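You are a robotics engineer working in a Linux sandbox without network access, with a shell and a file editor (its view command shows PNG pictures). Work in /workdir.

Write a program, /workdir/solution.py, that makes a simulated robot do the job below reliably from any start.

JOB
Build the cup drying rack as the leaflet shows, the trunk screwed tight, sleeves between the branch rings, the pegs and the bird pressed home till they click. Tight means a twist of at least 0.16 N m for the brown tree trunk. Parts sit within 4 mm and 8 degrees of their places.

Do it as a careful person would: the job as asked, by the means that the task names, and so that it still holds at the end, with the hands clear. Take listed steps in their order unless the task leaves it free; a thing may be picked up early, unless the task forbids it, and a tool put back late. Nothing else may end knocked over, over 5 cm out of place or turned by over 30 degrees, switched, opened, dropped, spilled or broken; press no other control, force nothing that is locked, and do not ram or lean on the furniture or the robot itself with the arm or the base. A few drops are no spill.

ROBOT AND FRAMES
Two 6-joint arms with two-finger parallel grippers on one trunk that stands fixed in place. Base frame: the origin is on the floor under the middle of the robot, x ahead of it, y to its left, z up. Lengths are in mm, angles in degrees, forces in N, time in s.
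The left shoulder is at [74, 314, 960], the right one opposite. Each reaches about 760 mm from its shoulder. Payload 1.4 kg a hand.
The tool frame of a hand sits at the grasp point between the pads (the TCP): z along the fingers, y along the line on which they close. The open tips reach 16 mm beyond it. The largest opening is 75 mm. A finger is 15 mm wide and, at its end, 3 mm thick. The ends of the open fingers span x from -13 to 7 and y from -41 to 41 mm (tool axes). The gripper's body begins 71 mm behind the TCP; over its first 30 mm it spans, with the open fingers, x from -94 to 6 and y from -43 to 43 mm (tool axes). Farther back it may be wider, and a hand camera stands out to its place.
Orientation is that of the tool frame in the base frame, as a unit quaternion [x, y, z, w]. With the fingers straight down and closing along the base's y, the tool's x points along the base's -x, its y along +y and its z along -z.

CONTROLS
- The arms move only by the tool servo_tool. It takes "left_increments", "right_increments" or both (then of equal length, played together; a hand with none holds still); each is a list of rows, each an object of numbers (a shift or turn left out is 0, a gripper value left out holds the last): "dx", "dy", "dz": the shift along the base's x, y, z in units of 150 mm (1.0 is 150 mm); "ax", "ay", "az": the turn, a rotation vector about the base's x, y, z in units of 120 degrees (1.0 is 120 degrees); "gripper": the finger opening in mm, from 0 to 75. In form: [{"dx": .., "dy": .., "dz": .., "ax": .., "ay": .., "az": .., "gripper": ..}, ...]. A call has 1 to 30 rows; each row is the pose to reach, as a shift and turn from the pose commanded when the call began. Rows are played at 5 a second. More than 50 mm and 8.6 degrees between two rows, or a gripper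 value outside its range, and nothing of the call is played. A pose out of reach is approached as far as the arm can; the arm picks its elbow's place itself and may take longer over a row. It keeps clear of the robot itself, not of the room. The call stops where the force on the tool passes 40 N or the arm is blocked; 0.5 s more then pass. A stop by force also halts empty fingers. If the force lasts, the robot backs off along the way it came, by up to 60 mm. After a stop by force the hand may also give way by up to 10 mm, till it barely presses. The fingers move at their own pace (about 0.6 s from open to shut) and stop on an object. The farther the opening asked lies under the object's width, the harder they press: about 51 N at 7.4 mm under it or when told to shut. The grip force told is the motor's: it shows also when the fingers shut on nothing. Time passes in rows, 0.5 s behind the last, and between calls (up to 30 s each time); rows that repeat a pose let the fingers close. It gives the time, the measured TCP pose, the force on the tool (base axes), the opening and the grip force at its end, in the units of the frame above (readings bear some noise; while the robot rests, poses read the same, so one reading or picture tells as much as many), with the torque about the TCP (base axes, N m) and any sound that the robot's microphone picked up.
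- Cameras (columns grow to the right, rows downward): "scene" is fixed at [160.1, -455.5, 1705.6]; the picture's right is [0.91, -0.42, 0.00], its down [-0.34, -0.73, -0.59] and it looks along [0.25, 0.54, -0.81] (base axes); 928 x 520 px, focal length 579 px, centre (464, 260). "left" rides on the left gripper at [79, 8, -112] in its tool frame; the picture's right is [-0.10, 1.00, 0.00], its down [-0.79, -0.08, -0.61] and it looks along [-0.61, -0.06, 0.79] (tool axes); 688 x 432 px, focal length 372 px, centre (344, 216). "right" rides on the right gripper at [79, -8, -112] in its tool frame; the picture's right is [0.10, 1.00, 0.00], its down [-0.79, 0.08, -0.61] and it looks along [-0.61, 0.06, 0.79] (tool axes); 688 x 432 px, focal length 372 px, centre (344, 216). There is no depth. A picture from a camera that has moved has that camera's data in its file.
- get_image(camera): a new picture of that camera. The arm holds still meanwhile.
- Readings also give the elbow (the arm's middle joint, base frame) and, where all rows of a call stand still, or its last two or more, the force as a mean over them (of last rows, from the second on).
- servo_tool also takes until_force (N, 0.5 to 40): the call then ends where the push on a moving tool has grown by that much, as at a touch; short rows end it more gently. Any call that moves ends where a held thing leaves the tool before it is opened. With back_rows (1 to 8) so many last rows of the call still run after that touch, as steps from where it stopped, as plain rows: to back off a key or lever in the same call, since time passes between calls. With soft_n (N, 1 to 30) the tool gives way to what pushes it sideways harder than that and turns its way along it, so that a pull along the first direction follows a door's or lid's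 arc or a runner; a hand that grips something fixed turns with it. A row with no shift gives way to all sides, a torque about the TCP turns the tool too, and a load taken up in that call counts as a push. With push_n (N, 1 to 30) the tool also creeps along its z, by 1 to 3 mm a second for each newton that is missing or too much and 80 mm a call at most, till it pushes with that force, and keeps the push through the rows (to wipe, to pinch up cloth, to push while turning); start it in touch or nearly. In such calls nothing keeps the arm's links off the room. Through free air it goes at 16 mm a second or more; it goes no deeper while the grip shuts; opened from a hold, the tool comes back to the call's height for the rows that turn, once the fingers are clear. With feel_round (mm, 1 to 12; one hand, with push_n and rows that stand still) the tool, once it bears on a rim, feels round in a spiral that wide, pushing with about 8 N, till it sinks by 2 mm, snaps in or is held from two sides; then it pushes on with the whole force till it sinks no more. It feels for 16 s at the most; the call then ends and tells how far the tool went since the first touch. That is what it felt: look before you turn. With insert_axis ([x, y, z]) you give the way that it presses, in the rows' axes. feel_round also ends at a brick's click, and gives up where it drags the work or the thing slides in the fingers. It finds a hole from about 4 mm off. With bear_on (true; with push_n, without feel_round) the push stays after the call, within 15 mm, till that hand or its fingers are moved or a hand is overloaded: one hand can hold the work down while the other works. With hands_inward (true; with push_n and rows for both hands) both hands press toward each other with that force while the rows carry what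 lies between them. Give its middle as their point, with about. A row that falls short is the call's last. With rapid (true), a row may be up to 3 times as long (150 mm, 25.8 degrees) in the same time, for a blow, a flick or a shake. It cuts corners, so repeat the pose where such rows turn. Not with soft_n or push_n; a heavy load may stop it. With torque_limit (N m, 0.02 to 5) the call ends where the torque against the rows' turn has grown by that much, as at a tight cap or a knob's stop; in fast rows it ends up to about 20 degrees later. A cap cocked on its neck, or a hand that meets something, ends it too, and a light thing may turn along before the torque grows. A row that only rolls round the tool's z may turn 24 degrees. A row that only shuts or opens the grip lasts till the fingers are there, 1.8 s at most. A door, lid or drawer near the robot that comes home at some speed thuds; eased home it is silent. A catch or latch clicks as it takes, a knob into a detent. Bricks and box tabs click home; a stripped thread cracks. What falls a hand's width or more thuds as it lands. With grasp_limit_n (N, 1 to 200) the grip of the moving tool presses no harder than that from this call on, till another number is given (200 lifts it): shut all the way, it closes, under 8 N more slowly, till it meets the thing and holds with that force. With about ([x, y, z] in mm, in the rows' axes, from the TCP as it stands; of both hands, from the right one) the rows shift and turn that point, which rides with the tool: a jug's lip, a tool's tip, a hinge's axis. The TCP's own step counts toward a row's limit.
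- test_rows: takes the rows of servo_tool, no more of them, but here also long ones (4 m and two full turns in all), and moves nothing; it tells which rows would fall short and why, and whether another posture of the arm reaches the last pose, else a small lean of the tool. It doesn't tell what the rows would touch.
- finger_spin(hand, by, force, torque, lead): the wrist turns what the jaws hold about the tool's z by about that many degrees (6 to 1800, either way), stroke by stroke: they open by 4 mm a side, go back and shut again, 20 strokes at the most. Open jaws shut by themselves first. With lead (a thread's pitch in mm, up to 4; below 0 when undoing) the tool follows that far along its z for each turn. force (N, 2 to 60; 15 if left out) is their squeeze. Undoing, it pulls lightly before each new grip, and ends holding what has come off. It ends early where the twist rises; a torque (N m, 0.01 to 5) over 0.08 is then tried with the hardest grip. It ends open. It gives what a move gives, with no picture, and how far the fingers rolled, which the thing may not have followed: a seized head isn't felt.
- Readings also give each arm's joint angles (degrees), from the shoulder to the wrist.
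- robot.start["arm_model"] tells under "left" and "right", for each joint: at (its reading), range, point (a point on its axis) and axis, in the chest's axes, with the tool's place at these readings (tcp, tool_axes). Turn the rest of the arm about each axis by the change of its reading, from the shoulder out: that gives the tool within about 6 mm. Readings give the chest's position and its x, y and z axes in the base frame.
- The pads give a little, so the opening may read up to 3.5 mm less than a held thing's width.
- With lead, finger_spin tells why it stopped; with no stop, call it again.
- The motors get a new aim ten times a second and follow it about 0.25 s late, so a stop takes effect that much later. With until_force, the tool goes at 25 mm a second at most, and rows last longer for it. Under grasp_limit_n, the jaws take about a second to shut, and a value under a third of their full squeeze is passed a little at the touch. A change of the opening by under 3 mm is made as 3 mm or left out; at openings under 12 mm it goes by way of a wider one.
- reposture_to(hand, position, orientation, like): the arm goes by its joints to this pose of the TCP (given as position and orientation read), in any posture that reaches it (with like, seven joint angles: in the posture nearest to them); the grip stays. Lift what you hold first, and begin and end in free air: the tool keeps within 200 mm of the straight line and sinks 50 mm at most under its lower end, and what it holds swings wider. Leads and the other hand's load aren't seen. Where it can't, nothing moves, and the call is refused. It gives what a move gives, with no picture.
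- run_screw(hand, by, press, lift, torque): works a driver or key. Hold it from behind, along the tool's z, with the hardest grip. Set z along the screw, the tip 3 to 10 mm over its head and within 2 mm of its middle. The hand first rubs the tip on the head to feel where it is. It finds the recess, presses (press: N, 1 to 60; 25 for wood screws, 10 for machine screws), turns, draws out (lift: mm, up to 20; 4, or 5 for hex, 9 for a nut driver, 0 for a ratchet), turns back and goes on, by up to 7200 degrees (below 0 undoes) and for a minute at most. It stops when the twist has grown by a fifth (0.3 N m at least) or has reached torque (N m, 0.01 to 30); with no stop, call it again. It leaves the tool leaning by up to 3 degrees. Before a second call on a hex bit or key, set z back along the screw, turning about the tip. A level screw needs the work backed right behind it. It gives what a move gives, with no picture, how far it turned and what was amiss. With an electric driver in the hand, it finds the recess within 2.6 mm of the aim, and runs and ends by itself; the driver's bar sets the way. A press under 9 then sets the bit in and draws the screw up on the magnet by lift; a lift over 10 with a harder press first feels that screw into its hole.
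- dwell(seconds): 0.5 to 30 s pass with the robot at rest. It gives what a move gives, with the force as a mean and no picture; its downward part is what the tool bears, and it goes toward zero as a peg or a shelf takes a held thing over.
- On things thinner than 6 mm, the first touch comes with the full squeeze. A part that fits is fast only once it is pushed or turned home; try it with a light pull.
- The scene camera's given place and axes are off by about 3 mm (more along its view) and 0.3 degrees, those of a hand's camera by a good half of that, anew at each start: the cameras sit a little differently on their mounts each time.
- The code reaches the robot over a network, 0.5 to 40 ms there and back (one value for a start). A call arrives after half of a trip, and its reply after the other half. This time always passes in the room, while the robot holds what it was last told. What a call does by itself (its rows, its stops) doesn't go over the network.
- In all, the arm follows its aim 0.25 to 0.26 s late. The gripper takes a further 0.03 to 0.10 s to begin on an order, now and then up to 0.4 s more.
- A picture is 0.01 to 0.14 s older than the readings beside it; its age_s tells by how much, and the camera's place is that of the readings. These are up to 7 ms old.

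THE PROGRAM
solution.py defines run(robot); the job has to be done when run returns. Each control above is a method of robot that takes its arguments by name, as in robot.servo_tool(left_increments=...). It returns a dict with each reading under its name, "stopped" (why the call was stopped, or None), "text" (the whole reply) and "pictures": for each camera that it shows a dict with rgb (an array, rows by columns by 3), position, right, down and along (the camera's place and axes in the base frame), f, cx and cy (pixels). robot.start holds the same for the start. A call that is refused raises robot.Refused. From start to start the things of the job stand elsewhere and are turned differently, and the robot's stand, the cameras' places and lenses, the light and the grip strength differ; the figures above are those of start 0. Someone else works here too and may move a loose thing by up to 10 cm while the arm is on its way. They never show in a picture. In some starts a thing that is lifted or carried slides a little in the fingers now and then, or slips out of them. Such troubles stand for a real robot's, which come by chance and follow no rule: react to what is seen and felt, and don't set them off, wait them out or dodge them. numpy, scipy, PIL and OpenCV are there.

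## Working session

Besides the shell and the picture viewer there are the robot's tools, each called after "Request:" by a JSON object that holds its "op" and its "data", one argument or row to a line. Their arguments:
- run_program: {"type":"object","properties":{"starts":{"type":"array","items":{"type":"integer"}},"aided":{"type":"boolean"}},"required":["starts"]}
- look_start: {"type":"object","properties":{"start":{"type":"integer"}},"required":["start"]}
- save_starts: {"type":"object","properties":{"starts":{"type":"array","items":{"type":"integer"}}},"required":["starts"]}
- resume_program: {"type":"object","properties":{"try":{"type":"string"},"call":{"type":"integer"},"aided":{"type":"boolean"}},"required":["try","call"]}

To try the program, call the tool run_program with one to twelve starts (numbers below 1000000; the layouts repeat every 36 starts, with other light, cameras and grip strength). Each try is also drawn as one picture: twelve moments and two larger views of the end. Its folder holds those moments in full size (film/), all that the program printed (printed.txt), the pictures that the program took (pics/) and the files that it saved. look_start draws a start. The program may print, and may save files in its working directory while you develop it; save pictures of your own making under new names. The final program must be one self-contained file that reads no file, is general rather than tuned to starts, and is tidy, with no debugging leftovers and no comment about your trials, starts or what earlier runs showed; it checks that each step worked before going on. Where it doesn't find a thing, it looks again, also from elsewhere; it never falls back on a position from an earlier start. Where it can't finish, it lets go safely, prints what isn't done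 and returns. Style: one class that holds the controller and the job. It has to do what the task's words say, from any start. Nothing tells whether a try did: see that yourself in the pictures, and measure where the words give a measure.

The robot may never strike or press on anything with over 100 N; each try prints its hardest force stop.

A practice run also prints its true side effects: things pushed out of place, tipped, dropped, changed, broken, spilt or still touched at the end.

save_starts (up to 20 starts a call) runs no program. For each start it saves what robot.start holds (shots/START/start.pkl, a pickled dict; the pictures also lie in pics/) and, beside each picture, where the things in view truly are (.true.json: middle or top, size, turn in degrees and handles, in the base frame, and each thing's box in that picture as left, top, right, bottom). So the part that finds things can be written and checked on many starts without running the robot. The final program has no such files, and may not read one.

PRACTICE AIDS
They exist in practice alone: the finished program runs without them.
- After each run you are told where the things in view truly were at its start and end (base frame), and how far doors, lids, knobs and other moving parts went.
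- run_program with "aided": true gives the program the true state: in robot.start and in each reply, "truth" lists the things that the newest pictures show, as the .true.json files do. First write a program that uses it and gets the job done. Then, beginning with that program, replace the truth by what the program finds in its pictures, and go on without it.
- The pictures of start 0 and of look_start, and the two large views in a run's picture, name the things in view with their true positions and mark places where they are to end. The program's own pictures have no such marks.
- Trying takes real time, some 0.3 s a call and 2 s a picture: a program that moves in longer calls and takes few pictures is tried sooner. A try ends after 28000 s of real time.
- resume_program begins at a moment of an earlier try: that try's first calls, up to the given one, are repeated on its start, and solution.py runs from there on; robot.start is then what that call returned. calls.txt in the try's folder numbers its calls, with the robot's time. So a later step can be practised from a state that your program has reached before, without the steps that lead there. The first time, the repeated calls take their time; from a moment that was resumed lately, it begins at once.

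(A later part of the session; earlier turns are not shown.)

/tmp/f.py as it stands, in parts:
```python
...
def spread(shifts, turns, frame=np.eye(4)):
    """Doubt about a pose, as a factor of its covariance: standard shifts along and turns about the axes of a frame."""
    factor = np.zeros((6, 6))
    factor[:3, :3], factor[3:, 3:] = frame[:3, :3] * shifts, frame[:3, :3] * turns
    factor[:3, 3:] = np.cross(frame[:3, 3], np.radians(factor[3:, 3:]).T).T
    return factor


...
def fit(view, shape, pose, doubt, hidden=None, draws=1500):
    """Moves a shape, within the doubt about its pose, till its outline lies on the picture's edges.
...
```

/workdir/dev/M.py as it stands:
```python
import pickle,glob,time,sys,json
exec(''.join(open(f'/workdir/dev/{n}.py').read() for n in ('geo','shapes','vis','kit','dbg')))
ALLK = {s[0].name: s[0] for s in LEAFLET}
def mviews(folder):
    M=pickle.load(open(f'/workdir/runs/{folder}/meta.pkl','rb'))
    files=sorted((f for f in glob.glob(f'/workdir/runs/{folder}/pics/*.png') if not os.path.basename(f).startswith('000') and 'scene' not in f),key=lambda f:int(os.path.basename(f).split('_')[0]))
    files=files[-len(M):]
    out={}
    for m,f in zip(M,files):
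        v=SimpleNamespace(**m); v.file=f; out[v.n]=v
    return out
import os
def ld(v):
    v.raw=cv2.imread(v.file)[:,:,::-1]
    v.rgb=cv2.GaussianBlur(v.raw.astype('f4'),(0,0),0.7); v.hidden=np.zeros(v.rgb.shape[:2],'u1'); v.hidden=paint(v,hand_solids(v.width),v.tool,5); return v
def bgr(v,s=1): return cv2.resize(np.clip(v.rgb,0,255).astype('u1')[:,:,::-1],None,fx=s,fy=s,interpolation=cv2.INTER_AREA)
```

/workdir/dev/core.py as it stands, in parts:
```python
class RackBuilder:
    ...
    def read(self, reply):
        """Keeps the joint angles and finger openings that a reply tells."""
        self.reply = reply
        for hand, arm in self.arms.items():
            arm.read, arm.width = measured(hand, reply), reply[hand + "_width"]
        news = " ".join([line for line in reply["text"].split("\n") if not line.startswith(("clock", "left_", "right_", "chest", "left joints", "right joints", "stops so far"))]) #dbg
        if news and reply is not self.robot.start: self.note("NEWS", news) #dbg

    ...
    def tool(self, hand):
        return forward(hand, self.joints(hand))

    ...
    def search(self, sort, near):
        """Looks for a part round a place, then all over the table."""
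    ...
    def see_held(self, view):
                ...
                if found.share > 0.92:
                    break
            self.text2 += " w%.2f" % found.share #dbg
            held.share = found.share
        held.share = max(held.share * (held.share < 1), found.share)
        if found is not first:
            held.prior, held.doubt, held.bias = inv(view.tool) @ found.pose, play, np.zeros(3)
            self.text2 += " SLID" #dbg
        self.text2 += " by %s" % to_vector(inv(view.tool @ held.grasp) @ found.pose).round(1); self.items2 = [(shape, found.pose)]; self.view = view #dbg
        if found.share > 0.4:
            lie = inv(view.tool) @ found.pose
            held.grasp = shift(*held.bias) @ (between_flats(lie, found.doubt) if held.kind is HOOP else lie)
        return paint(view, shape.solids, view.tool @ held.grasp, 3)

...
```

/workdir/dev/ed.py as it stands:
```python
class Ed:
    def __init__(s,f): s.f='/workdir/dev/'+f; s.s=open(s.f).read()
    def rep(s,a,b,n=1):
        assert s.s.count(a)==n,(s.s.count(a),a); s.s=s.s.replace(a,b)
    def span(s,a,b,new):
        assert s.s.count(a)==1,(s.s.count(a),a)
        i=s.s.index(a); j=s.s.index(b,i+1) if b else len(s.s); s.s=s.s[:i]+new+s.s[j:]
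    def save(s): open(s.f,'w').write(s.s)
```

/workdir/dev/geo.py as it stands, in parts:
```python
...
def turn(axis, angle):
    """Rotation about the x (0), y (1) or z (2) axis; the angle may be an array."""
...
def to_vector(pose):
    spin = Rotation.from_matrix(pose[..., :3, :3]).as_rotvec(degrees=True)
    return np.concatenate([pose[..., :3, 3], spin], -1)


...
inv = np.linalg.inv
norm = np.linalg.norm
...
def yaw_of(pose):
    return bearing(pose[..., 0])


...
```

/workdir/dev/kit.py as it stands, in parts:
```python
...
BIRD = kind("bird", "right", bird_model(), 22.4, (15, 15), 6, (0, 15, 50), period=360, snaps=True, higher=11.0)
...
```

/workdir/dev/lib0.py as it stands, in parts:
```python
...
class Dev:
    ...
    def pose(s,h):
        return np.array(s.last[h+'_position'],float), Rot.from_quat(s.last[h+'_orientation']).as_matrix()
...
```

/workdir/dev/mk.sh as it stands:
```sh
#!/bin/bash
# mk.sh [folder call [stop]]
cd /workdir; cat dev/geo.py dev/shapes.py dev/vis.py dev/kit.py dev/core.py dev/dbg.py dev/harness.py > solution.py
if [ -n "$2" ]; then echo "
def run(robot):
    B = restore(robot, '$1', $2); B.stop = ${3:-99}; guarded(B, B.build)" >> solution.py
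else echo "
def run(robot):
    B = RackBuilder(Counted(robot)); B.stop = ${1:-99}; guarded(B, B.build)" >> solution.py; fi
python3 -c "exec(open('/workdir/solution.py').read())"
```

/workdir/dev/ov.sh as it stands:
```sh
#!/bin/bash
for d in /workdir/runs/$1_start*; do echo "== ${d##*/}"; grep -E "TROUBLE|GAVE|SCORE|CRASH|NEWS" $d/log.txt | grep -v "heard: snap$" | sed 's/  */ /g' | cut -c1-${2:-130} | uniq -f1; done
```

```bash
cd /workdir; cat > dev/k3.py <<'EOF'
exec(open('/workdir/dev/M.py').read())
import re
out=[]
for d in sorted(glob.glob('/workdir/runs/05[3-9]_start*')+glob.glob('/workdir/runs/061_start*')):
    f=os.path.basename(d)
    if not os.path.exists(d+'/meta.pkl'): continue
    log=open(d+'/log.txt').read().split('\n')
    ch=[l for l in log if 'CHECK bird' in l]
    if not ch: continue
    ch=max(ch,key=lambda l:int(re.search(r'/(\d+)',l).group(1)))
    yaw=float(re.search(r'yaw (\S+)',ch).group(1))
    t0=[int(l.split()[0]) for l in log if 'take bird' in l][-1]
    V=[v for n,v in mviews(f).items() if n>t0 and v.kind=='bird']
    g=V[-1].grasp; s=''; es=[]
    for v,w in list(zip(V,V[1:]+V[-1:]))[:4]:
        ld(v); pose=v.tool@w.grasp
        spins=(0,-8,8,-16,16)
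        rs=[fit(v,BIRD.shape,pose@turn(2,sp),spread(0.4,(0.4,0.4,4))) for sp in spins]
        best=max(rs,key=lambda r:r.score-0.002*abs(to_vector(inv(pose)@r.pose)[5]))
        e=to_vector(inv(v.tool@g)@best.pose)[5]; es.append(e-yaw)
        s+=' | %5.1f s%.2f d%.1f'%(e,best.score,norm((best.pose-pose)[:3,3]))
    out.append(es[1:3])
    if abs(yaw)>2 or max(map(abs,es))>2: print('%-14s final %5.1f'%(f,yaw),s)
print(np.std(np.concatenate(out)))
EOF
python3 dev/k3.py
```

```text
053_start219   final   2.3  |   1.2 s1.00 d0.1 |   1.3 s0.98 d0.2 |   1.2 s1.00 d0.2 |   1.2 s0.88 d0.1
057_start1030  final   0.3  |  -2.0 s0.90 d0.2 |  -0.2 s1.00 d0.2 |  -0.1 s0.98 d0.2 |  -0.1 s1.00 d0.4
059_start1508  final  -1.0  |  -3.1 s0.99 d0.1 |   0.1 s1.00 d0.1 |   0.2 s1.00 d0.3
059_start1511  final   4.7  |   1.3 s0.90 d0.1 |   0.8 s0.94 d0.2 |   0.9 s0.90 d0.1
061_start1512  final  10.2  |  10.4 s0.83 d0.2 |   9.7 s0.74 d0.2 |  11.3 s0.72 d0.2
061_start1515  final   0.5  |  -3.7 s0.77 d1.0 |   0.0 s0.99 d0.0 |  -0.0 s0.99 d0.0 |   0.0 s1.00 d0.0
061_start1518  final   6.6  | -11.0 s0.89 d0.1 |   5.2 s0.95 d0.3 |   0.9 s0.90 d0.1 |   1.4 s0.89 d0.1
061_start1521  final  -5.3  |  -3.7 s0.98 d0.2 |  -4.6 s0.93 d0.3 |  -4.5 s0.98 d0.3 |  -4.8 s1.00 d0.3
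1.018435723425657
```

```bash
cd /workdir/dev; python3 - <<'EOF'
exec(open('ed.py').read())
e=Ed('core.py')
e.rep('''        self.text2 += " by %s" % to_vector(inv(view.tool @ held.grasp) @ found.pose).round(1); self.items2''','''        if held.kind is BIRD:  # a finger may have turned it by its tail, which hardly changes its outline
            found = max((fit(view, shape, found.pose @ turn(2, spin), spread(0.4, (0.4, 0.4, 4)), hidden)
                         for spin in (0, -8, 8, -16, 16)),
                        key=lambda spun: spun.score - 0.001 * abs(yaw_of(inv(found.pose) @ spun.pose)))
        self.text2 += " by %s" % to_vector(inv(view.tool @ held.grasp) @ found.pose).round(1); self.items2''')
e.save()
EOF
cd /workdir; dev/mk.sh
```

```text
(no output)
```

Request:
{"op": "run_program", "data": {
  "starts": [1524,1525,1526,1527,1528,1529,1530,1531,1532,1533,1534,1535],
  "aided": true
}}

```text
start 1524: the program ran to its end; ended at 1386 s after 827 calls; force stops 0; side effects: none; picture: runs/066_start1524/film.png
truly, at the start (base frame, mm): green rack base middle [524.0, 59.0, 763.0], turned 28.0 degrees; white plate hoop middle [444.0, 413.0, 784.0], turned -93.0 degrees; white plate hoop middle [442.0, 373.0, 784.0], turned -93.0 degrees; white plate hoop middle [440.0, 333.0, 784.0], turned -93.0 degrees; white plate hoop middle [438.0, 293.0, 784.0], turned -93.0 degrees; blue spoon holder middle [422.0, -156.0, 775.0], turned 93.0 degrees; large green branch ring middle [618.0, -160.0, 762.0], turned 93.0 degrees; medium orange branch ring middle [516.0, -161.0, 762.0], turned 93.0 degrees; brown trunk sleeve middle [478.0, -313.0, 759.0], turned 93.0 degrees; small pink branch ring middle [546.0, -279.0, 762.0],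 turned 93.0 degrees; short yellow peg middle [564.0, 422.0, 780.0], turned 87.0 degrees; short yellow peg middle [562.0, 372.0, 780.0], turned 87.0 degrees; short yellow peg middle [559.0, 322.0, 780.0], turned 87.0 degrees; short yellow peg middle [557.0, 272.0, 780.0], turned 87.0 degrees; tall teal peg middle [614.0, 419.0, 803.0], turned 87.0 degrees; tall teal peg middle [612.0, 369.0, 803.0], turned 87.0 degrees
truly, at the end (base frame, mm): green rack base middle [449.0, 73.0, 763.0], turned 49.0 degrees; white plate hoop middle [376.0, -11.0, 788.0], turned -131.0 degrees; white plate hoop middle [393.0, 9.0, 788.0], turned -131.0 degrees; white plate hoop middle [411.0, 29.0, 788.0], turned -131.0 degrees; white plate hoop middle [428.0, 49.0, 788.0], turned -131.0 degrees; blue spoon holder middle [494.0, 51.0, 779.0], turned 113.0 degrees; large green branch ring middle [432.0, 108.0, 858.0], turned 139.0 degrees; brown trunk sleeve middle [432.0, 107.0, 869.0], turned 135.0 degrees; medium orange branch ring middle [432.0, 107.0, 892.0], turned 140.0 degrees; brown trunk sleeve middle [432.0, 107.0, 903.0], turned 140.0 degrees; small pink branch ring middle [432.0, 106.0, 926.0], turned 139.0 degrees; short yellow peg middle [511.0, 112.0, 784.0], turned 54.0 degrees; short yellow peg middle [541.0, 86.0, 784.0], turned 54.0 degrees; short yellow peg middle [480.0, 139.0, 784.0], turned 37.0 degrees; tall teal peg middle [568.0, 118.0, 807.0], turned 57.0 degrees; tall teal peg middle [508.0, 170.0, 807.0], turned 68.0 degrees
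The rack is built.
seated 20 calls 827 real 2555

start 1525: the program ran to its end; ended at 1452 s after 879 calls; force stops 0; side effects: none; picture: runs/066_start1525/film.png
truly, at the start (base frame, mm): green rack base middle [518.0, 23.0, 763.0], turned 167.0 degrees; white plate hoop middle [463.0, 353.0, 784.0], turned -90.0 degrees; white plate hoop middle [463.0, 313.0, 784.0], turned -90.0 degrees; white plate hoop middle [462.0, 273.0, 784.0], turned -90.0 degrees; white plate hoop middle [462.0, 233.0, 784.0], turned -90.0 degrees; blue spoon holder middle [395.0, -190.0, 775.0], turned 90.0 degrees; large green branch ring middle [590.0, -206.0, 762.0], turned 90.0 degrees; brown trunk sleeve middle [431.0, -290.0, 759.0], turned -65.0 degrees; medium orange branch ring middle [488.0, -200.0, 762.0], turned 90.0 degrees; brown trunk sleeve middle [441.0, -350.0, 759.0], turned 90.0 degrees; small pink branch ring middle [511.0, -321.0, 762.0], turned 90.0 degrees; short yellow peg middle [583.0, 368.0, 780.0], turned 90.0 degrees; short yellow peg middle [583.0, 318.0, 780.0], turned 90.0 degrees; short yellow peg middle [582.0, 268.0, 780.0], turned 90.0 degrees; short yellow peg middle [582.0, 218.0, 780.0], turned 90.0 degrees; tall teal peg middle [633.0, 368.0, 803.0], turned 90.0 degrees
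truly, at the end (base frame, mm): green rack base middle [470.0, 24.0, 763.0], turned 48.0 degrees; white plate hoop middle [396.0, -60.0, 788.0], turned -131.0 degrees; white plate hoop middle [450.0, 1.0, 788.0], turned -132.0 degrees; white plate hoop middle [431.0, -20.0, 788.0], turned -132.0 degrees; white plate hoop middle [414.0, -39.0, 788.0], turned -132.0 degrees; blue spoon holder middle [514.0, 3.0, 779.0], turned 98.0 degrees; large green branch ring middle [452.0, 58.0, 858.0], turned 138.0 degrees; brown trunk sleeve middle [453.0, 58.0, 869.0], turned -21.0 degrees; medium orange branch ring middle [453.0, 58.0, 892.0], turned 139.0 degrees; brown trunk sleeve middle [453.0, 58.0, 903.0], turned 139.0 degrees; small pink branch ring middle [453.0, 58.0, 926.0], turned 139.0 degrees; short yellow peg middle [561.0, 36.0, 784.0], turned 53.0 degrees; short yellow peg middle [532.0, 63.0, 784.0], turned 57.0 degrees; short yellow peg middle [502.0, 90.0, 784.0], turned 41.0 degrees; tall teal peg middle [590.0, 68.0, 807.0], turned 60.0 degrees; tall teal peg middle [559.0, 94.0, 807.0], turned 64.0 degrees
The rack is built.
seated 20 calls 879 real 2553

start 1526: the program ran to its end; ended at 1479 s after 900 calls; force stops 0; side effects: none; picture: runs/066_start1526/film.png
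truly, at the start (base frame, mm): green rack base middle [459.0, 124.0, 763.0], turned 105.0 degrees; white plate hoop middle [406.0, 460.0, 784.0], turned -90.0 degrees; white plate hoop middle [406.0, 420.0, 784.0], turned -90.0 degrees; white plate hoop middle [406.0, 380.0, 784.0], turned -90.0 degrees; white plate hoop middle [406.0, 340.0, 784.0], turned -90.0 degrees; blue spoon holder middle [367.0, -96.0, 775.0], turned 89.0 degrees; large green branch ring middle [562.0, -115.0, 762.0], turned 89.0 degrees; brown trunk sleeve middle [412.0, -202.0, 759.0], turned 89.0 degrees; medium orange branch ring middle [460.0, -108.0, 762.0], turned 89.0 degrees; brown trunk sleeve middle [411.0, -257.0, 759.0], turned 89.0 degrees; small pink branch ring middle [477.0, -209.0, 762.0], turned -144.0 degrees; short yellow peg middle [526.0, 475.0, 780.0], turned 90.0 degrees; short yellow peg middle [526.0, 425.0, 780.0], turned 90.0 degrees; short yellow peg middle [526.0, 375.0, 780.0], turned 90.0 degrees; short yellow peg middle [526.0, 325.0, 780.0], turned 90.0 degrees; tall teal peg middle [576.0, 475.0, 803.0], turned 90.0 degrees
truly, at the end (base frame, mm): green rack base middle [420.0, 132.0, 763.0], turned 56.0 degrees; white plate hoop middle [357.0, 39.0, 788.0], turned -124.0 degrees; white plate hoop middle [373.0, 62.0, 788.0], turned -124.0 degrees; white plate hoop middle [388.0, 84.0, 788.0], turned -124.0 degrees; white plate hoop middle [403.0, 107.0, 788.0], turned -124.0 degrees; blue spoon holder middle [467.0, 117.0, 779.0], turned 105.0 degrees; large green branch ring middle [398.0, 165.0, 858.0], turned 147.0 degrees; brown trunk sleeve middle [399.0, 164.0, 869.0], turned 127.0 degrees; medium orange branch ring middle [399.0, 164.0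, 892.0], turned 147.0 degrees; brown trunk sleeve middle [398.0, 164.0, 903.0], turned 152.0 degrees; small pink branch ring middle [398.0, 164.0, 926.0], turned -123.0 degrees; short yellow peg middle [409.0, 224.0, 784.0], turned 60.0 degrees; short yellow peg middle [509.0, 157.0, 784.0], turned 60.0 degrees; short yellow peg middle [476.0, 179.0, 784.0], turned 66.0 degrees; tall teal peg middle [433.0, 259.0, 807.0], turned 53.0 degrees; tall teal peg middle [532.0, 192.0, 807.0], turned 62.0 degrees
The rack is built.
seated 20 calls 900 real 2592

start 1527: the program ran to its end; ended at 1610 s after 988 calls; force stops 0; side effects: none; picture: runs/066_start1527/film.png
truly, at the start (base frame, mm): green rack base middle [417.0, 123.0, 763.0], turned 84.0 degrees; white plate hoop middle [389.0, 466.0, 784.0], turned -90.0 degrees; white plate hoop middle [389.0, 426.0, 784.0], turned -90.0 degrees; white plate hoop middle [389.0, 386.0, 784.0], turned -90.0 degrees; white plate hoop middle [388.0, 346.0, 784.0], turned -90.0 degrees; blue spoon holder middle [366.0, -95.0, 775.0], turned 90.0 degrees; large green branch ring middle [561.0, -110.0, 762.0], turned 90.0 degrees; brown trunk sleeve middle [413.0, -200.0, 759.0], turned 90.0 degrees; medium orange branch ring middle [459.0, -105.0, 762.0], turned 90.0 degrees; brown trunk sleeve middle [413.0, -255.0, 759.0], turned 90.0 degrees; small pink branch ring middle [483.0, -225.0, 762.0], turned 90.0 degrees; short yellow peg middle [509.0, 480.0, 780.0], turned 90.0 degrees; short yellow peg middle [509.0, 430.0, 780.0], turned 90.0 degrees; short yellow peg middle [509.0, 380.0, 780.0], turned 90.0 degrees; short yellow peg middle [508.0, 330.0, 780.0], turned 90.0 degrees; tall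 teal peg middle [559.0, 480.0, 803.0], turned 90.0 degrees
truly, at the end (base frame, mm): green rack base middle [422.0, 122.0, 763.0], turned 58.0 degrees; white plate hoop middle [362.0, 28.0, 788.0], turned -122.0 degrees; white plate hoop middle [376.0, 50.0, 788.0], turned -122.0 degrees; white plate hoop middle [391.0, 73.0, 788.0], turned -122.0 degrees; white plate hoop middle [406.0, 96.0, 788.0], turned -122.0 degrees; blue spoon holder middle [469.0, 108.0, 779.0], turned 98.0 degrees; large green branch ring middle [399.0, 153.0, 858.0], turned 148.0 degrees; brown trunk sleeve middle [399.0, 153.0, 869.0], turned 128.0 degrees; medium orange branch ring middle [399.0, 153.0, 892.0], turned 148.0 degrees; brown trunk sleeve middle [399.0, 153.0, 903.0], turned 152.0 degrees; small pink branch ring middle [398.0, 153.0, 926.0], turned 150.0 degrees; short yellow peg middle [409.0, 213.0, 784.0], turned 61.0 degrees; short yellow peg middle [442.0, 192.0, 784.0], turned 27.0 degrees; short yellow peg middle [510.0, 149.0, 784.0], turned 59.0 degrees; short yellow peg middle [476.0, 170.0, 784.0], turned 70.0 degrees; tall teal peg middle [431.0, 249.0, 807.0], turned 47.0 degrees
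The rack is built.
seated 20 calls 988 real 2943

start 1528: the program ran to its end; ended at 1315 s after 762 calls; force stops 0; side effects: none; picture: runs/066_start1528/film.png
truly, at the start (base frame, mm): green rack base middle [416.0, -79.0, 763.0], turned -146.0 degrees; white plate hoop middle [351.0, 257.0, 784.0], turned -90.0 degrees; white plate hoop middle [350.0, 217.0, 784.0], turned -90.0 degrees; white plate hoop middle [350.0, 177.0, 784.0], turned -90.0 degrees; white plate hoop middle [350.0, 137.0, 784.0], turned -90.0 degrees; blue spoon holder middle [319.0, -300.0, 775.0], turned 90.0 degrees; large green branch ring middle [528.0, -326.0, 762.0], turned 171.0 degrees; brown trunk sleeve middle [366.0, -405.0, 759.0], turned 90.0 degrees; medium orange branch ring middle [412.0, -310.0, 762.0], turned 90.0 degrees; brown trunk sleeve middle [366.0, -460.0, 759.0], turned 90.0 degrees; small pink branch ring middle [436.0, -430.0, 762.0], turned 90.0 degrees; short yellow peg middle [471.0, 272.0, 780.0], turned 90.0 degrees; short yellow peg middle [470.0, 222.0, 780.0], turned 90.0 degrees; short yellow peg middle [470.0, 172.0, 780.0], turned 90.0 degrees; short yellow peg middle [470.0, 122.0, 780.0], turned 90.0 degrees; tall teal peg middle [521.0, 272.0, 803.0], turned 90.0 degrees
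truly, at the end (base frame, mm): green rack base middle [373.0, -80.0, 763.0], turned 38.0 degrees; white plate hoop middle [349.0, -99.0, 788.0], turned -142.0 degrees; white plate hoop middle [328.0, -115.0, 788.0], turned -142.0 degrees; white plate hoop middle [306.0, -131.0, 788.0], turned -142.0 degrees; white plate hoop middle [285.0, -148.0, 788.0], turned -142.0 degrees; blue spoon holder middle [413.0, -109.0, 779.0], turned 119.0 degrees; large green branch ring middle [362.0, -43.0, 858.0], turned -142.0 degrees; brown trunk sleeve middle [363.0, -43.0, 869.0], turned 150.0 degrees; medium orange branch ring middle [362.0, -43.0, 892.0], turned 128.0 degrees; small pink branch ring middle [362.0, -43.0, 926.0], turned 127.0 degrees; short yellow peg middle [465.0, -84.0, 784.0], turned 52.0 degrees; short yellow peg middle [416.0, -21.0, 784.0], turned 25.0 degrees; short yellow peg middle [391.0, 11.0, 784.0], turned 62.0 degrees; short yellow peg middle [441.0, -52.0, 784.0], turned 65.0 degrees; tall teal peg middle [474.0, -27.0, 807.0], turned 61.0 degrees; tall teal peg middle [449.0, 5.0, 807.0], turned 65.0 degrees
The rack is built.
seated 20 calls 762 real 2305

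start 1529: the program ran to its end; ended at 1587 s after 961 calls; force stops 0; side effects: none; picture: runs/066_start1529/film.png
truly, at the start (base frame, mm): green rack base middle [532.0, 14.0, 763.0], turned 82.0 degrees; white plate hoop middle [463.0, 390.0, 784.0], turned -99.0 degrees; white plate hoop middle [457.0, 350.0, 784.0], turned -99.0 degrees; white plate hoop middle [450.0, 311.0, 784.0], turned -99.0 degrees; white plate hoop middle [444.0, 271.0, 784.0], turned -99.0 degrees; blue spoon holder middle [411.0, -207.0, 775.0], turned 91.0 degrees; large green branch ring middle [615.0, -197.0, 762.0], turned -8.0 degrees; brown trunk sleeve middle [461.0, -311.0, 759.0], turned 91.0 degrees; medium orange branch ring middle [504.0, -215.0, 762.0], turned 91.0 degrees; brown trunk sleeve middle [462.0, -366.0, 759.0], turned 91.0 degrees; small pink branch ring middle [531.0, -334.0, 762.0], turned 91.0 degrees; short yellow peg middle [584.0, 386.0, 780.0], turned 81.0 degrees; short yellow peg middle [576.0, 336.0, 780.0], turned 81.0 degrees; short yellow peg middle [568.0, 287.0, 780.0], turned 81.0 degrees; short yellow peg middle [560.0, 238.0, 780.0], turned 81.0 degrees; tall teal peg middle [633.0, 378.0, 803.0], turned 81.0 degrees
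truly, at the end (base frame, mm): green rack base middle [495.0, 32.0, 763.0], turned 45.0 degrees; white plate hoop middle [415.0, -46.0, 788.0], turned -135.0 degrees; white plate hoop middle [434.0, -28.0, 788.0], turned -135.0 degrees; white plate hoop middle [453.0, -9.0, 788.0], turned -135.0 degrees; white plate hoop middle [473.0, 11.0, 788.0], turned -135.0 degrees; blue spoon holder middle [538.0, 9.0, 779.0], turned 112.0 degrees; large green branch ring middle [480.0, 68.0, 858.0], turned 45.0 degrees; brown trunk sleeve middle [480.0, 68.0, 869.0], turned 132.0 degrees; medium orange branch ring middle [480.0, 68.0, 892.0], turned 134.0 degrees; brown trunk sleeve middle [480.0, 67.0, 903.0], turned 137.0 degrees; small pink branch ring middle [480.0, 67.0, 926.0], turned 134.0 degrees; short yellow peg middle [587.0, 39.0, 784.0], turned 46.0 degrees; short yellow peg middle [558.0, 67.0, 784.0], turned 57.0 degrees; tall teal peg middle [532.0, 154.0, 807.0], turned 38.0 degrees; tall teal peg middle [588.0, 97.0, 807.0], turned 55.0 degrees; tall teal peg middle [616.0, 69.0, 807.0], turned 54.0 degrees
The rack is built.
seated 20 calls 961 real 2809

start 1530: the program ran to its end; ended at 1398 s after 848 calls; force stops 0; side effects: none; picture: runs/066_start1530/film.png
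truly, at the start (base frame, mm): green rack base middle [459.0, 76.0, 763.0], turned -32.0 degrees; white plate hoop middle [414.0, 437.0, 784.0], turned -98.0 degrees; white plate hoop middle [408.0, 397.0, 784.0], turned -98.0 degrees; white plate hoop middle [403.0, 358.0, 784.0], turned -98.0 degrees; white plate hoop middle [397.0, 318.0, 784.0], turned -98.0 degrees; blue spoon holder middle [357.0, -136.0, 775.0], turned 88.0 degrees; large green branch ring middle [551.0, -160.0, 762.0], turned 88.0 degrees; brown trunk sleeve middle [400.0, -243.0, 759.0], turned 88.0 degrees; medium orange branch ring middle [450.0, -150.0, 762.0], turned 88.0 degrees; brown trunk sleeve middle [397.0, -298.0, 759.0], turned 88.0 degrees; small pink branch ring middle [484.0, -277.0, 762.0], turned -44.0 degrees; short yellow peg middle [534.0, 436.0, 780.0], turned 82.0 degrees; short yellow peg middle [528.0, 386.0, 780.0], turned 82.0 degrees; short yellow peg middle [521.0, 337.0, 780.0], turned 82.0 degrees; short yellow peg middle [514.0, 287.0, 780.0], turned 82.0 degrees; tall teal peg middle [584.0, 429.0, 803.0], turned 82.0 degrees
truly, at the end (base frame, mm): green rack base middle [451.0, 84.0, 763.0], turned 48.0 degrees; white plate hoop middle [376.0, 1.0, 788.0], turned -132.0 degrees; white plate hoop middle [394.0, 21.0, 788.0], turned -132.0 degrees; white plate hoop middle [412.0, 40.0, 788.0], turned -132.0 degrees; white plate hoop middle [431.0, 61.0, 788.0], turned -132.0 degrees; blue spoon holder middle [496.0, 62.0, 779.0], turned 96.0 degrees; large green branch ring middle [435.0, 118.0, 858.0], turned 138.0 degrees; brown trunk sleeve middle [434.0, 119.0, 869.0], turned 123.0 degrees; medium orange branch ring middle [435.0, 118.0, 892.0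], turned 137.0 degrees; brown trunk sleeve middle [435.0, 118.0, 903.0], turned 149.0 degrees; small pink branch ring middle [435.0, 119.0, 926.0], turned -43.0 degrees; short yellow peg middle [484.0, 149.0, 784.0], turned 16.0 degrees; short yellow peg middle [513.0, 122.0, 784.0], turned 54.0 degrees; short yellow peg middle [543.0, 95.0, 784.0], turned 53.0 degrees; tall teal peg middle [512.0, 180.0, 807.0], turned 53.0 degrees; tall teal peg middle [571.0, 126.0, 807.0], turned 57.0 degrees
The rack is built.
seated 20 calls 848 real 2511

start 1531: the program ran to its end; ended at 1398 s after 848 calls; force stops 0; side effects: none; picture: runs/066_start1531/film.png
truly, at the start (base frame, mm): green rack base middle [520.0, 53.0, 763.0], turned -2.0 degrees; white plate hoop middle [463.0, 434.0, 784.0], turned -97.0 degrees; white plate hoop middle [458.0, 395.0, 784.0], turned -97.0 degrees; white plate hoop middle [453.0, 355.0, 784.0], turned -97.0 degrees; white plate hoop middle [449.0, 315.0, 784.0], turned -97.0 degrees; blue spoon holder middle [425.0, -135.0, 775.0], turned 88.0 degrees; large green branch ring middle [619.0, -158.0, 762.0], turned 88.0 degrees; brown trunk sleeve middle [468.0, -242.0, 759.0], turned 88.0 degrees; medium orange branch ring middle [517.0, -149.0, 762.0], turned 88.0 degrees; brown trunk sleeve middle [466.0, -297.0, 759.0], turned 88.0 degrees; small pink branch ring middle [537.0, -270.0, 762.0], turned 88.0 degrees; short yellow peg middle [584.0, 435.0, 780.0], turned 83.0 degrees; short yellow peg middle [578.0, 385.0, 780.0], turned 83.0 degrees; short yellow peg middle [572.0, 336.0, 780.0], turned 83.0 degrees; short yellow peg middle [566.0, 286.0, 780.0], turned 83.0 degrees; tall teal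 peg middle [633.0, 429.0, 803.0], turned 83.0 degrees
truly, at the end (base frame, mm): green rack base middle [445.0, 93.0, 763.0], turned 52.0 degrees; white plate hoop middle [376.0, 5.0, 788.0], turned -128.0 degrees; white plate hoop middle [393.0, 26.0, 788.0], turned -128.0 degrees; white plate hoop middle [408.0, 48.0, 788.0], turned -128.0 degrees; white plate hoop middle [426.0, 69.0, 788.0], turned -129.0 degrees; blue spoon holder middle [490.0, 75.0, 779.0], turned 98.0 degrees; large green branch ring middle [426.0, 127.0, 858.0], turned 142.0 degrees; medium orange branch ring middle [426.0, 126.0, 892.0], turned 142.0 degrees; brown trunk sleeve middle [426.0, 126.0, 903.0], turned 145.0 degrees; small pink branch ring middle [426.0, 127.0, 926.0], turned 143.0 degrees; short yellow peg middle [535.0, 111.0, 784.0], turned 54.0 degrees; short yellow peg middle [504.0, 136.0, 784.0], turned 64.0 degrees; tall teal peg middle [498.0, 194.0, 807.0], turned 61.0 degrees; tall teal peg middle [530.0, 169.0, 807.0], turned 53.0 degrees; tall teal peg middle [561.0, 144.0, 807.0], turned 63.0 degrees; brown tree trunk middle [425.0, 126.0, 852.0], turned 134.0 degrees
The rack is built.
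seated 20 calls 848 real 2544

start 1532: the program ran to its end; ended at 1228 s after 732 calls; force stops 0; side effects: none; picture: runs/066_start1532/film.png
truly, at the start (base frame, mm): green rack base middle [424.0, 4.0, 763.0], turned 7.0 degrees; white plate hoop middle [334.0, 365.0, 784.0], turned -92.0 degrees; white plate hoop middle [333.0, 325.0, 784.0], turned -92.0 degrees; white plate hoop middle [331.0, 285.0, 784.0], turned -92.0 degrees; white plate hoop middle [329.0, 245.0, 784.0], turned -92.0 degrees; blue spoon holder middle [316.0, -177.0, 775.0], turned 86.0 degrees; large green branch ring middle [509.0, -205.0, 762.0], turned 86.0 degrees; brown trunk sleeve middle [356.0, -285.0, 759.0], turned 86.0 degrees; medium orange branch ring middle [408.0, -193.0, 762.0], turned 86.0 degrees; brown trunk sleeve middle [352.0, -340.0, 759.0], turned 86.0 degrees; small pink branch ring middle [424.0, -314.0, 762.0], turned 86.0 degrees; short yellow peg middle [455.0, 375.0, 780.0], turned 88.0 degrees; short yellow peg middle [453.0, 325.0, 780.0], turned 88.0 degrees; short yellow peg middle [451.0, 275.0, 780.0], turned 88.0 degrees; short yellow peg middle [449.0, 225.0, 780.0], turned 88.0 degrees; tall teal peg middle [505.0, 373.0, 803.0], turned 88.0 degrees
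truly, at the end (base frame, mm): green rack base middle [391.0, 26.0, 763.0], turned 41.0 degrees; white plate hoop middle [347.0, -12.0, 788.0], turned -139.0 degrees; white plate hoop middle [367.0, 6.0, 788.0], turned -140.0 degrees; white plate hoop middle [326.0, -29.0, 788.0], turned -139.0 degrees; white plate hoop middle [306.0, -47.0, 788.0], turned -139.0 degrees; blue spoon holder middle [432.0, -1.0, 779.0], turned 103.0 degrees; large green branch ring middle [378.0, 63.0, 858.0], turned 130.0 degrees; medium orange branch ring middle [378.0, 62.0, 892.0], turned 131.0 degrees; small pink branch ring middle [378.0, 63.0, 926.0], turned 131.0 degrees; short yellow peg middle [483.0, 27.0, 784.0], turned 46.0 degrees; short yellow peg middle [457.0, 57.0, 784.0], turned 54.0 degrees; short yellow peg middle [431.0, 87.0, 784.0], turned 31.0 degrees; tall teal peg middle [437.0, 145.0, 807.0], turned 54.0 degrees; tall teal peg middle [515.0, 54.0, 807.0], turned 54.0 degrees; tall teal peg middle [489.0, 84.0, 807.0], turned 58.0 degrees; tall teal peg middle [463.0, 115.0, 807.0], turned 71.0 degrees
The rack is built.
seated 20 calls 732 real 2294

start 1533: the program ran to its end; ended at 1588 s after 939 calls; force stops 0; side effects: none; picture: runs/066_start1533/film.png
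truly, at the start (base frame, mm): green rack base middle [520.0, 38.0, 763.0], turned 11.0 degrees; white plate hoop middle [456.0, 410.0, 784.0], turned -90.0 degrees; white plate hoop middle [456.0, 370.0, 784.0], turned -90.0 degrees; white plate hoop middle [456.0, 330.0, 784.0], turned -90.0 degrees; white plate hoop middle [456.0, 290.0, 784.0], turned -90.0 degrees; blue spoon holder middle [399.0, -154.0, 775.0], turned 94.0 degrees; large green branch ring middle [608.0, -143.0, 762.0], turned -111.0 degrees; brown trunk sleeve middle [452.0, -256.0, 759.0], turned 94.0 degrees; medium orange branch ring middle [492.0, -159.0, 762.0], turned 94.0 degrees; brown trunk sleeve middle [456.0, -311.0, 759.0], turned 94.0 degrees; small pink branch ring middle [524.0, -277.0, 762.0], turned 94.0 degrees; short yellow peg middle [576.0, 425.0, 780.0], turned 90.0 degrees; short yellow peg middle [576.0, 375.0, 780.0], turned 90.0 degrees; short yellow peg middle [576.0, 325.0, 780.0], turned 90.0 degrees; short yellow peg middle [576.0, 275.0, 780.0], turned 90.0 degrees; tall teal peg middle [626.0, 425.0, 803.0], turned 90.0 degrees
truly, at the end (base frame, mm): green rack base middle [471.0, 74.0, 763.0], turned 50.0 degrees; white plate hoop middle [399.0, -12.0, 788.0], turned -130.0 degrees; white plate hoop middle [417.0, 8.0, 788.0], turned -130.0 degrees; white plate hoop middle [434.0, 29.0, 788.0], turned -130.0 degrees; white plate hoop middle [451.0, 50.0, 788.0], turned -130.0 degrees; blue spoon holder middle [516.0, 54.0, 779.0], turned 102.0 degrees; large green branch ring middle [453.0, 108.0, 858.0], turned -39.0 degrees; brown trunk sleeve middle [453.0, 107.0, 869.0], turned 134.0 degrees; medium orange branch ring middle [453.0, 107.0,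 892.0], turned 140.0 degrees; brown trunk sleeve middle [453.0, 108.0, 903.0], turned -156.0 degrees; small pink branch ring middle [453.0, 108.0, 926.0], turned 140.0 degrees; short yellow peg middle [562.0, 90.0, 784.0], turned 51.0 degrees; short yellow peg middle [500.0, 141.0, 784.0], turned 34.0 degrees; short yellow peg middle [531.0, 115.0, 784.0], turned 64.0 degrees; short yellow peg middle [470.0, 166.0, 784.0], turned 75.0 degrees; tall teal peg middle [496.0, 199.0, 807.0], turned 55.0 degrees
The rack is built.
seated 20 calls 939 real 2709

start 1534: the program ran to its end; ended at 1521 s after 912 calls; force stops 0; side effects: none; picture: runs/066_start1534/film.png
truly, at the start (base frame, mm): green rack base middle [515.0, 90.0, 763.0], turned 167.0 degrees; white plate hoop middle [456.0, 410.0, 784.0], turned -90.0 degrees; white plate hoop middle [456.0, 370.0, 784.0], turned -90.0 degrees; white plate hoop middle [456.0, 330.0, 784.0], turned -90.0 degrees; white plate hoop middle [456.0, 290.0, 784.0], turned -90.0 degrees; blue spoon holder middle [401.0, -111.0, 775.0], turned 92.0 degrees; large green branch ring middle [596.0, -120.0, 762.0], turned 92.0 degrees; brown trunk sleeve middle [451.0, -214.0, 759.0], turned 92.0 degrees; medium orange branch ring middle [494.0, -118.0, 762.0], turned 92.0 degrees; brown trunk sleeve middle [463.0, -283.0, 759.0], turned 158.0 degrees; small pink branch ring middle [522.0, -237.0, 762.0], turned 92.0 degrees; short yellow peg middle [576.0, 425.0, 780.0], turned 90.0 degrees; short yellow peg middle [576.0, 375.0, 780.0], turned 90.0 degrees; short yellow peg middle [576.0, 325.0, 780.0], turned 90.0 degrees; short yellow peg middle [576.0, 275.0, 780.0], turned 90.0 degrees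; tall teal peg middle [626.0, 425.0, 803.0], turned 90.0 degrees
truly, at the end (base frame, mm): green rack base middle [458.0, 87.0, 763.0], turned 62.0 degrees; white plate hoop middle [405.0, -12.0, 788.0], turned -118.0 degrees; white plate hoop middle [418.0, 12.0, 788.0], turned -118.0 degrees; white plate hoop middle [430.0, 36.0, 788.0], turned -118.0 degrees; white plate hoop middle [443.0, 59.0, 788.0], turned -118.0 degrees; blue spoon holder middle [506.0, 77.0, 779.0], turned 107.0 degrees; large green branch ring middle [433.0, 117.0, 858.0], turned 152.0 degrees; brown trunk sleeve middle [433.0, 116.0, 869.0], turned 122.0 degrees; medium orange branch ring middle [433.0, 117.0, 892.0], turned 152.0 degrees; brown trunk sleeve middle [432.0, 116.0, 903.0], turned 116.0 degrees; small pink branch ring middle [433.0, 116.0, 926.0], turned 153.0 degrees; short yellow peg middle [543.0, 121.0, 784.0], turned 60.0 degrees; short yellow peg middle [508.0, 139.0, 784.0], turned 64.0 degrees; short yellow peg middle [473.0, 158.0, 784.0], turned 44.0 degrees; tall teal peg middle [457.0, 214.0, 807.0], turned 61.0 degrees; tall teal peg middle [492.0, 195.0, 807.0], turned 65.0 degrees
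The rack is built.
seated 20 calls 912 real 2896

start 1535: the program ran to its end; ended at 1413 s after 872 calls; force stops 0; side effects: none; picture: runs/066_start1535/film.png
truly, at the start (base frame, mm): green rack base middle [415.0, -17.0, 763.0], turned -168.0 degrees; white plate hoop middle [356.0, 310.0, 784.0], turned -90.0 degrees; white plate hoop middle [356.0, 270.0, 784.0], turned -90.0 degrees; white plate hoop middle [356.0, 230.0, 784.0], turned -90.0 degrees; white plate hoop middle [356.0, 190.0, 784.0], turned -90.0 degrees; blue spoon holder middle [308.0, -216.0, 775.0], turned 88.0 degrees; large green branch ring middle [502.0, -237.0, 762.0], turned 88.0 degrees; brown trunk sleeve middle [352.0, -322.0, 759.0], turned 88.0 degrees; medium orange branch ring middle [400.0, -229.0, 762.0], turned 88.0 degrees; brown trunk sleeve middle [350.0, -377.0, 759.0], turned 88.0 degrees; small pink branch ring middle [421.0, -349.0, 762.0], turned 88.0 degrees; short yellow peg middle [476.0, 325.0, 780.0], turned 90.0 degrees; short yellow peg middle [476.0, 275.0, 780.0], turned 90.0 degrees; short yellow peg middle [476.0, 225.0, 780.0], turned 90.0 degrees; short yellow peg middle [476.0, 175.0, 780.0], turned 90.0 degrees; tall teal peg middle [526.0, 325.0, 803.0], turned 90.0 degrees
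truly, at the end (base frame, mm): green rack base middle [394.0, -15.0, 763.0], turned 48.0 degrees; white plate hoop middle [373.0, -38.0, 788.0], turned -133.0 degrees; white plate hoop middle [355.0, -57.0, 788.0], turned -132.0 degrees; white plate hoop middle [337.0, -78.0, 788.0], turned -132.0 degrees; white plate hoop middle [318.0, -97.0, 788.0], turned -132.0 degrees; blue spoon holder middle [438.0, -37.0, 779.0], turned 105.0 degrees; large green branch ring middle [377.0, 20.0, 858.0], turned 137.0 degrees; brown trunk sleeve middle [377.0, 20.0, 869.0], turned 140.0 degrees; medium orange branch ring middle [377.0, 20.0, 892.0], turned 138.0 degrees; brown trunk sleeve middle [377.0, 20.0, 903.0], turned -159.0 degrees; small pink branch ring middle [377.0, 20.0, 926.0], turned 137.0 degrees; short yellow peg middle [486.0, -3.0, 784.0], turned 45.0 degrees; short yellow peg middle [456.0, 24.0, 784.0], turned 64.0 degrees; short yellow peg middle [426.0, 51.0, 784.0], turned 33.0 degrees; tall teal peg middle [455.0, 82.0, 807.0], turned 55.0 degrees; tall teal peg middle [425.0, 109.0, 807.0], turned 68.0 degrees
The rack is built.
seated 20 calls 872 real 2678
```

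```bash
cd /workdir; dev/ov.sh 066 150; echo; grep -h " miss " runs/066_start*/log.txt | awk '{print $3}' | sort -n | uniq -c | tr '\n' ';'; echo; grep -H " miss [1-9][0-9]" runs/066_start*/log.txt | awk '$4>=13' | cut -c10-140 | head -30; for k in trunk "yellow peg" "teal peg" hoop holder "green ring" sleeve "orange ring" "pink ring" bird; do echo "$k IN $(grep -h "IN $k" runs/066_start*/log.txt | wc -l) MISS $(grep -h "MISS $k" runs/066_start*/log.txt | wc -l)"; done;  grep -h "CHECK bird" runs/066_start*/log.txt | awk '{for(i=1;i<=NF;i++) if($i=="yaw") printf "%s(%s) ", $(i+1), $4}'
```

```text
== 066_start1524
 827 SCORE 16 ok [] g0 o1 p0
== 066_start1525
 383 NEWS stopped in row 6 (left hand): the arm was blocked; the commanded pose is now the measured one
 384 NEWS stopped in row 17 (left hand): the arm was blocked; the commanded pose is now the measured one
 427 NEWS heard: snap stopped in row 7 (left hand): the arm was blocked; the commanded pose is now the measured one
 798 NEWS right hand out of reach, approached as far as the arm can: row 1 (row 1: the arm can't take that pose from this posture; short by 0.0 mm and
 879 SCORE 16 ok [] g0 o1 p1
== 066_start1526
 167 NEWS right hand out of reach, approached as far as the arm can: row 1 (row 1: the arm can't take that pose from this posture; short by 0.0 mm and
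 172 TROUBLE the right arm stopped short (out of reach)
 633 TROUBLE the holder was not where it had been
 900 SCORE 16 ok [] g1 o1 p1
== 066_start1527
 613 TROUBLE the base was lost from sight
 988 SCORE 16 ok [] g0 o0 p2
== 066_start1528
 762 SCORE 16 ok [] g0 o0 p-1
== 066_start1529
 437 NEWS heard: snap stopped in row 7 (left hand): the arm was blocked; the commanded pose is now the measured one
 560 TROUBLE the base was lost from sight
 961 SCORE 16 ok [] g0 o-1 p-1
== 066_start1530
 848 SCORE 16 ok [] g0 o-1 p-1
== 066_start1531
 848 SCORE 16 ok [] g0 o0 p1
== 066_start1532
 619 NEWS right hand out of reach, approached as far as the arm can: row 1 (row 1: the arm can't take that pose from this posture; short by 0.0 mm and
 732 SCORE 16 ok [] g-1 o0 p0
== 066_start1533
 180 NEWS right hand out of reach, approached as far as the arm can: row 1 (row 1: the arm can't take that pose from this posture; short by 0.0 mm and
 185 TROUBLE the right arm stopped short (out of reach)
 219 NEWS right hand out of reach, approached as far as the arm can: row 1 (row 1: the arm can't take that pose from this posture; short by 0.0 mm and
 224 TROUBLE the right arm stopped short (out of reach)
 250 NEWS right hand out of reach, approached as far as the arm can: row 1 (row 1: the arm can't take that pose from this posture; short by 0.0 mm and
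 255 TROUBLE the right arm stopped short (out of reach)
 276 NEWS right hand out of reach, approached as far as the arm can: row 1 (row 1: the arm can't take that pose from this posture; short by 0.0 mm and
 281 TROUBLE the right arm stopped short (out of reach)
 939 SCORE 16 ok [] g1 o0 p0
== 066_start1534
 869 TROUBLE the bird was not where it had been
 912 SCORE 16 ok [] g0 o0 p1
== 066_start1535
 806 TROUBLE the pink ring was not where it had been
 872 SCORE 17 ok [] g-1 o0 p-1

     34 7;     40 8;     32 9;     12 10;      6 11;      9 12;      5 13;      1 14;      1 15;      1 16;      2 17;      1 18;      1 19;      1 21;      2 25;      1 28;
start1524/log.txt: 127   miss 13 [-0.1  0.6  1.   0.7 -0.1  0.1] [ 40.  59.  41.  64. -35. -55.]
start1524/log.txt: 618   miss 21 [ 0.2 -2.  -0.1 -0.  -0.   0.1] [38. 60. 42. 53.  0.  1.]
start1525/log.txt: 385   miss 16 [ 0.1  0.8  1.   0.2 -0.2  0.1] [-22.  51.  71.  22.   4.  -1.]
start1525/log.txt: 429   miss 13 [-0.1  0.5  0.7  0.9  0.   0. ] [-22.  52.  66.  28.   4.  -1.]
start1527/log.txt: 407   miss 18 [ 0.2 -1.6 -0.8  0.3 -0.2  0.1] [ 9. 50. 53. 58.  0.  4.]
start1527/log.txt: 440   miss 19 [ 0.1 -2.2  0.   0.1 -0.2 -0.1] [20. 49. 57. 50. -2.  0.]
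start1529/log.txt: 439   miss 17 [0.1 1.3 0.3 0.7 0.  0. ] [-23.  56.  58.  28.   1.   1.]
start1530/log.txt: 169   miss 14 [-0.1  3.5 -4.1  0.8 -0.   0. ] [58. 65. 15. 78. 36. 59.]
start1531/log.txt: 307   miss 25 [ 0.1 -1.8 -1.4  0.7 -0.2 -0. ] [-1. 54. 51. 45.  1. -2.]
start1531/log.txt: 397   miss 28 [ 0.1 -2.8 -0.   0.3 -0.1 -0.1] [14. 57. 49. 39.  1. -2.]
start1533/log.txt: 513   miss 13 [ 0.  -0.5 -1.5  0.4  0.1  0. ] [ 3. 59. 41. 51. -0.  3.]
start1533/log.txt: 532   miss 17 [-0.1  1.1  0.5  1.  -0.1 -0.4] [ 8. 59. 45. 51.  0.  2.]
start1533/log.txt: 534   miss 13 [ 0.1  0.9  0.5  0.3  0.  -0.1] [ 8. 59. 45. 50.  0.  2.]
start1533/log.txt: 542   miss 25 [ 0.  -1.2 -2.3  1.   0.1  0. ] [ 8. 61. 37. 51. -0.  3.]
start1534/log.txt: 461   miss 15 [ 0.2 -1.  -1.   0.8 -0.3 -0. ] [13. 54. 53. 39. -1. -4.]
start1534/log.txt: 649   miss 13 [ 0.2  0.2  2.  -1.5  0.  -0. ] [41. 56. 57. 33. -4. -9.]
trunk IN 12 MISS 5
yellow peg IN 48 MISS 3
teal peg IN 48 MISS 11
hoop IN 48 MISS 8
holder IN 12 MISS 0
green ring IN 12 MISS 0
sleeve IN 24 MISS 0
orange ring IN 12 MISS 3
pink ring IN 12 MISS 9
bird IN 12 MISS 0
0.9(0.91/116) 0.8(0.96/115) 0.7(0.98/125) 0.7(0.98/118) -1.0(0.86/96) 0.7(0.98/121) -2.4(0.96/113) 0.1(0.96/113) 0.9(0.96/109) 0.4(0.89/117) 1.7(0.94/119) 0.6(0.89/102) 
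```

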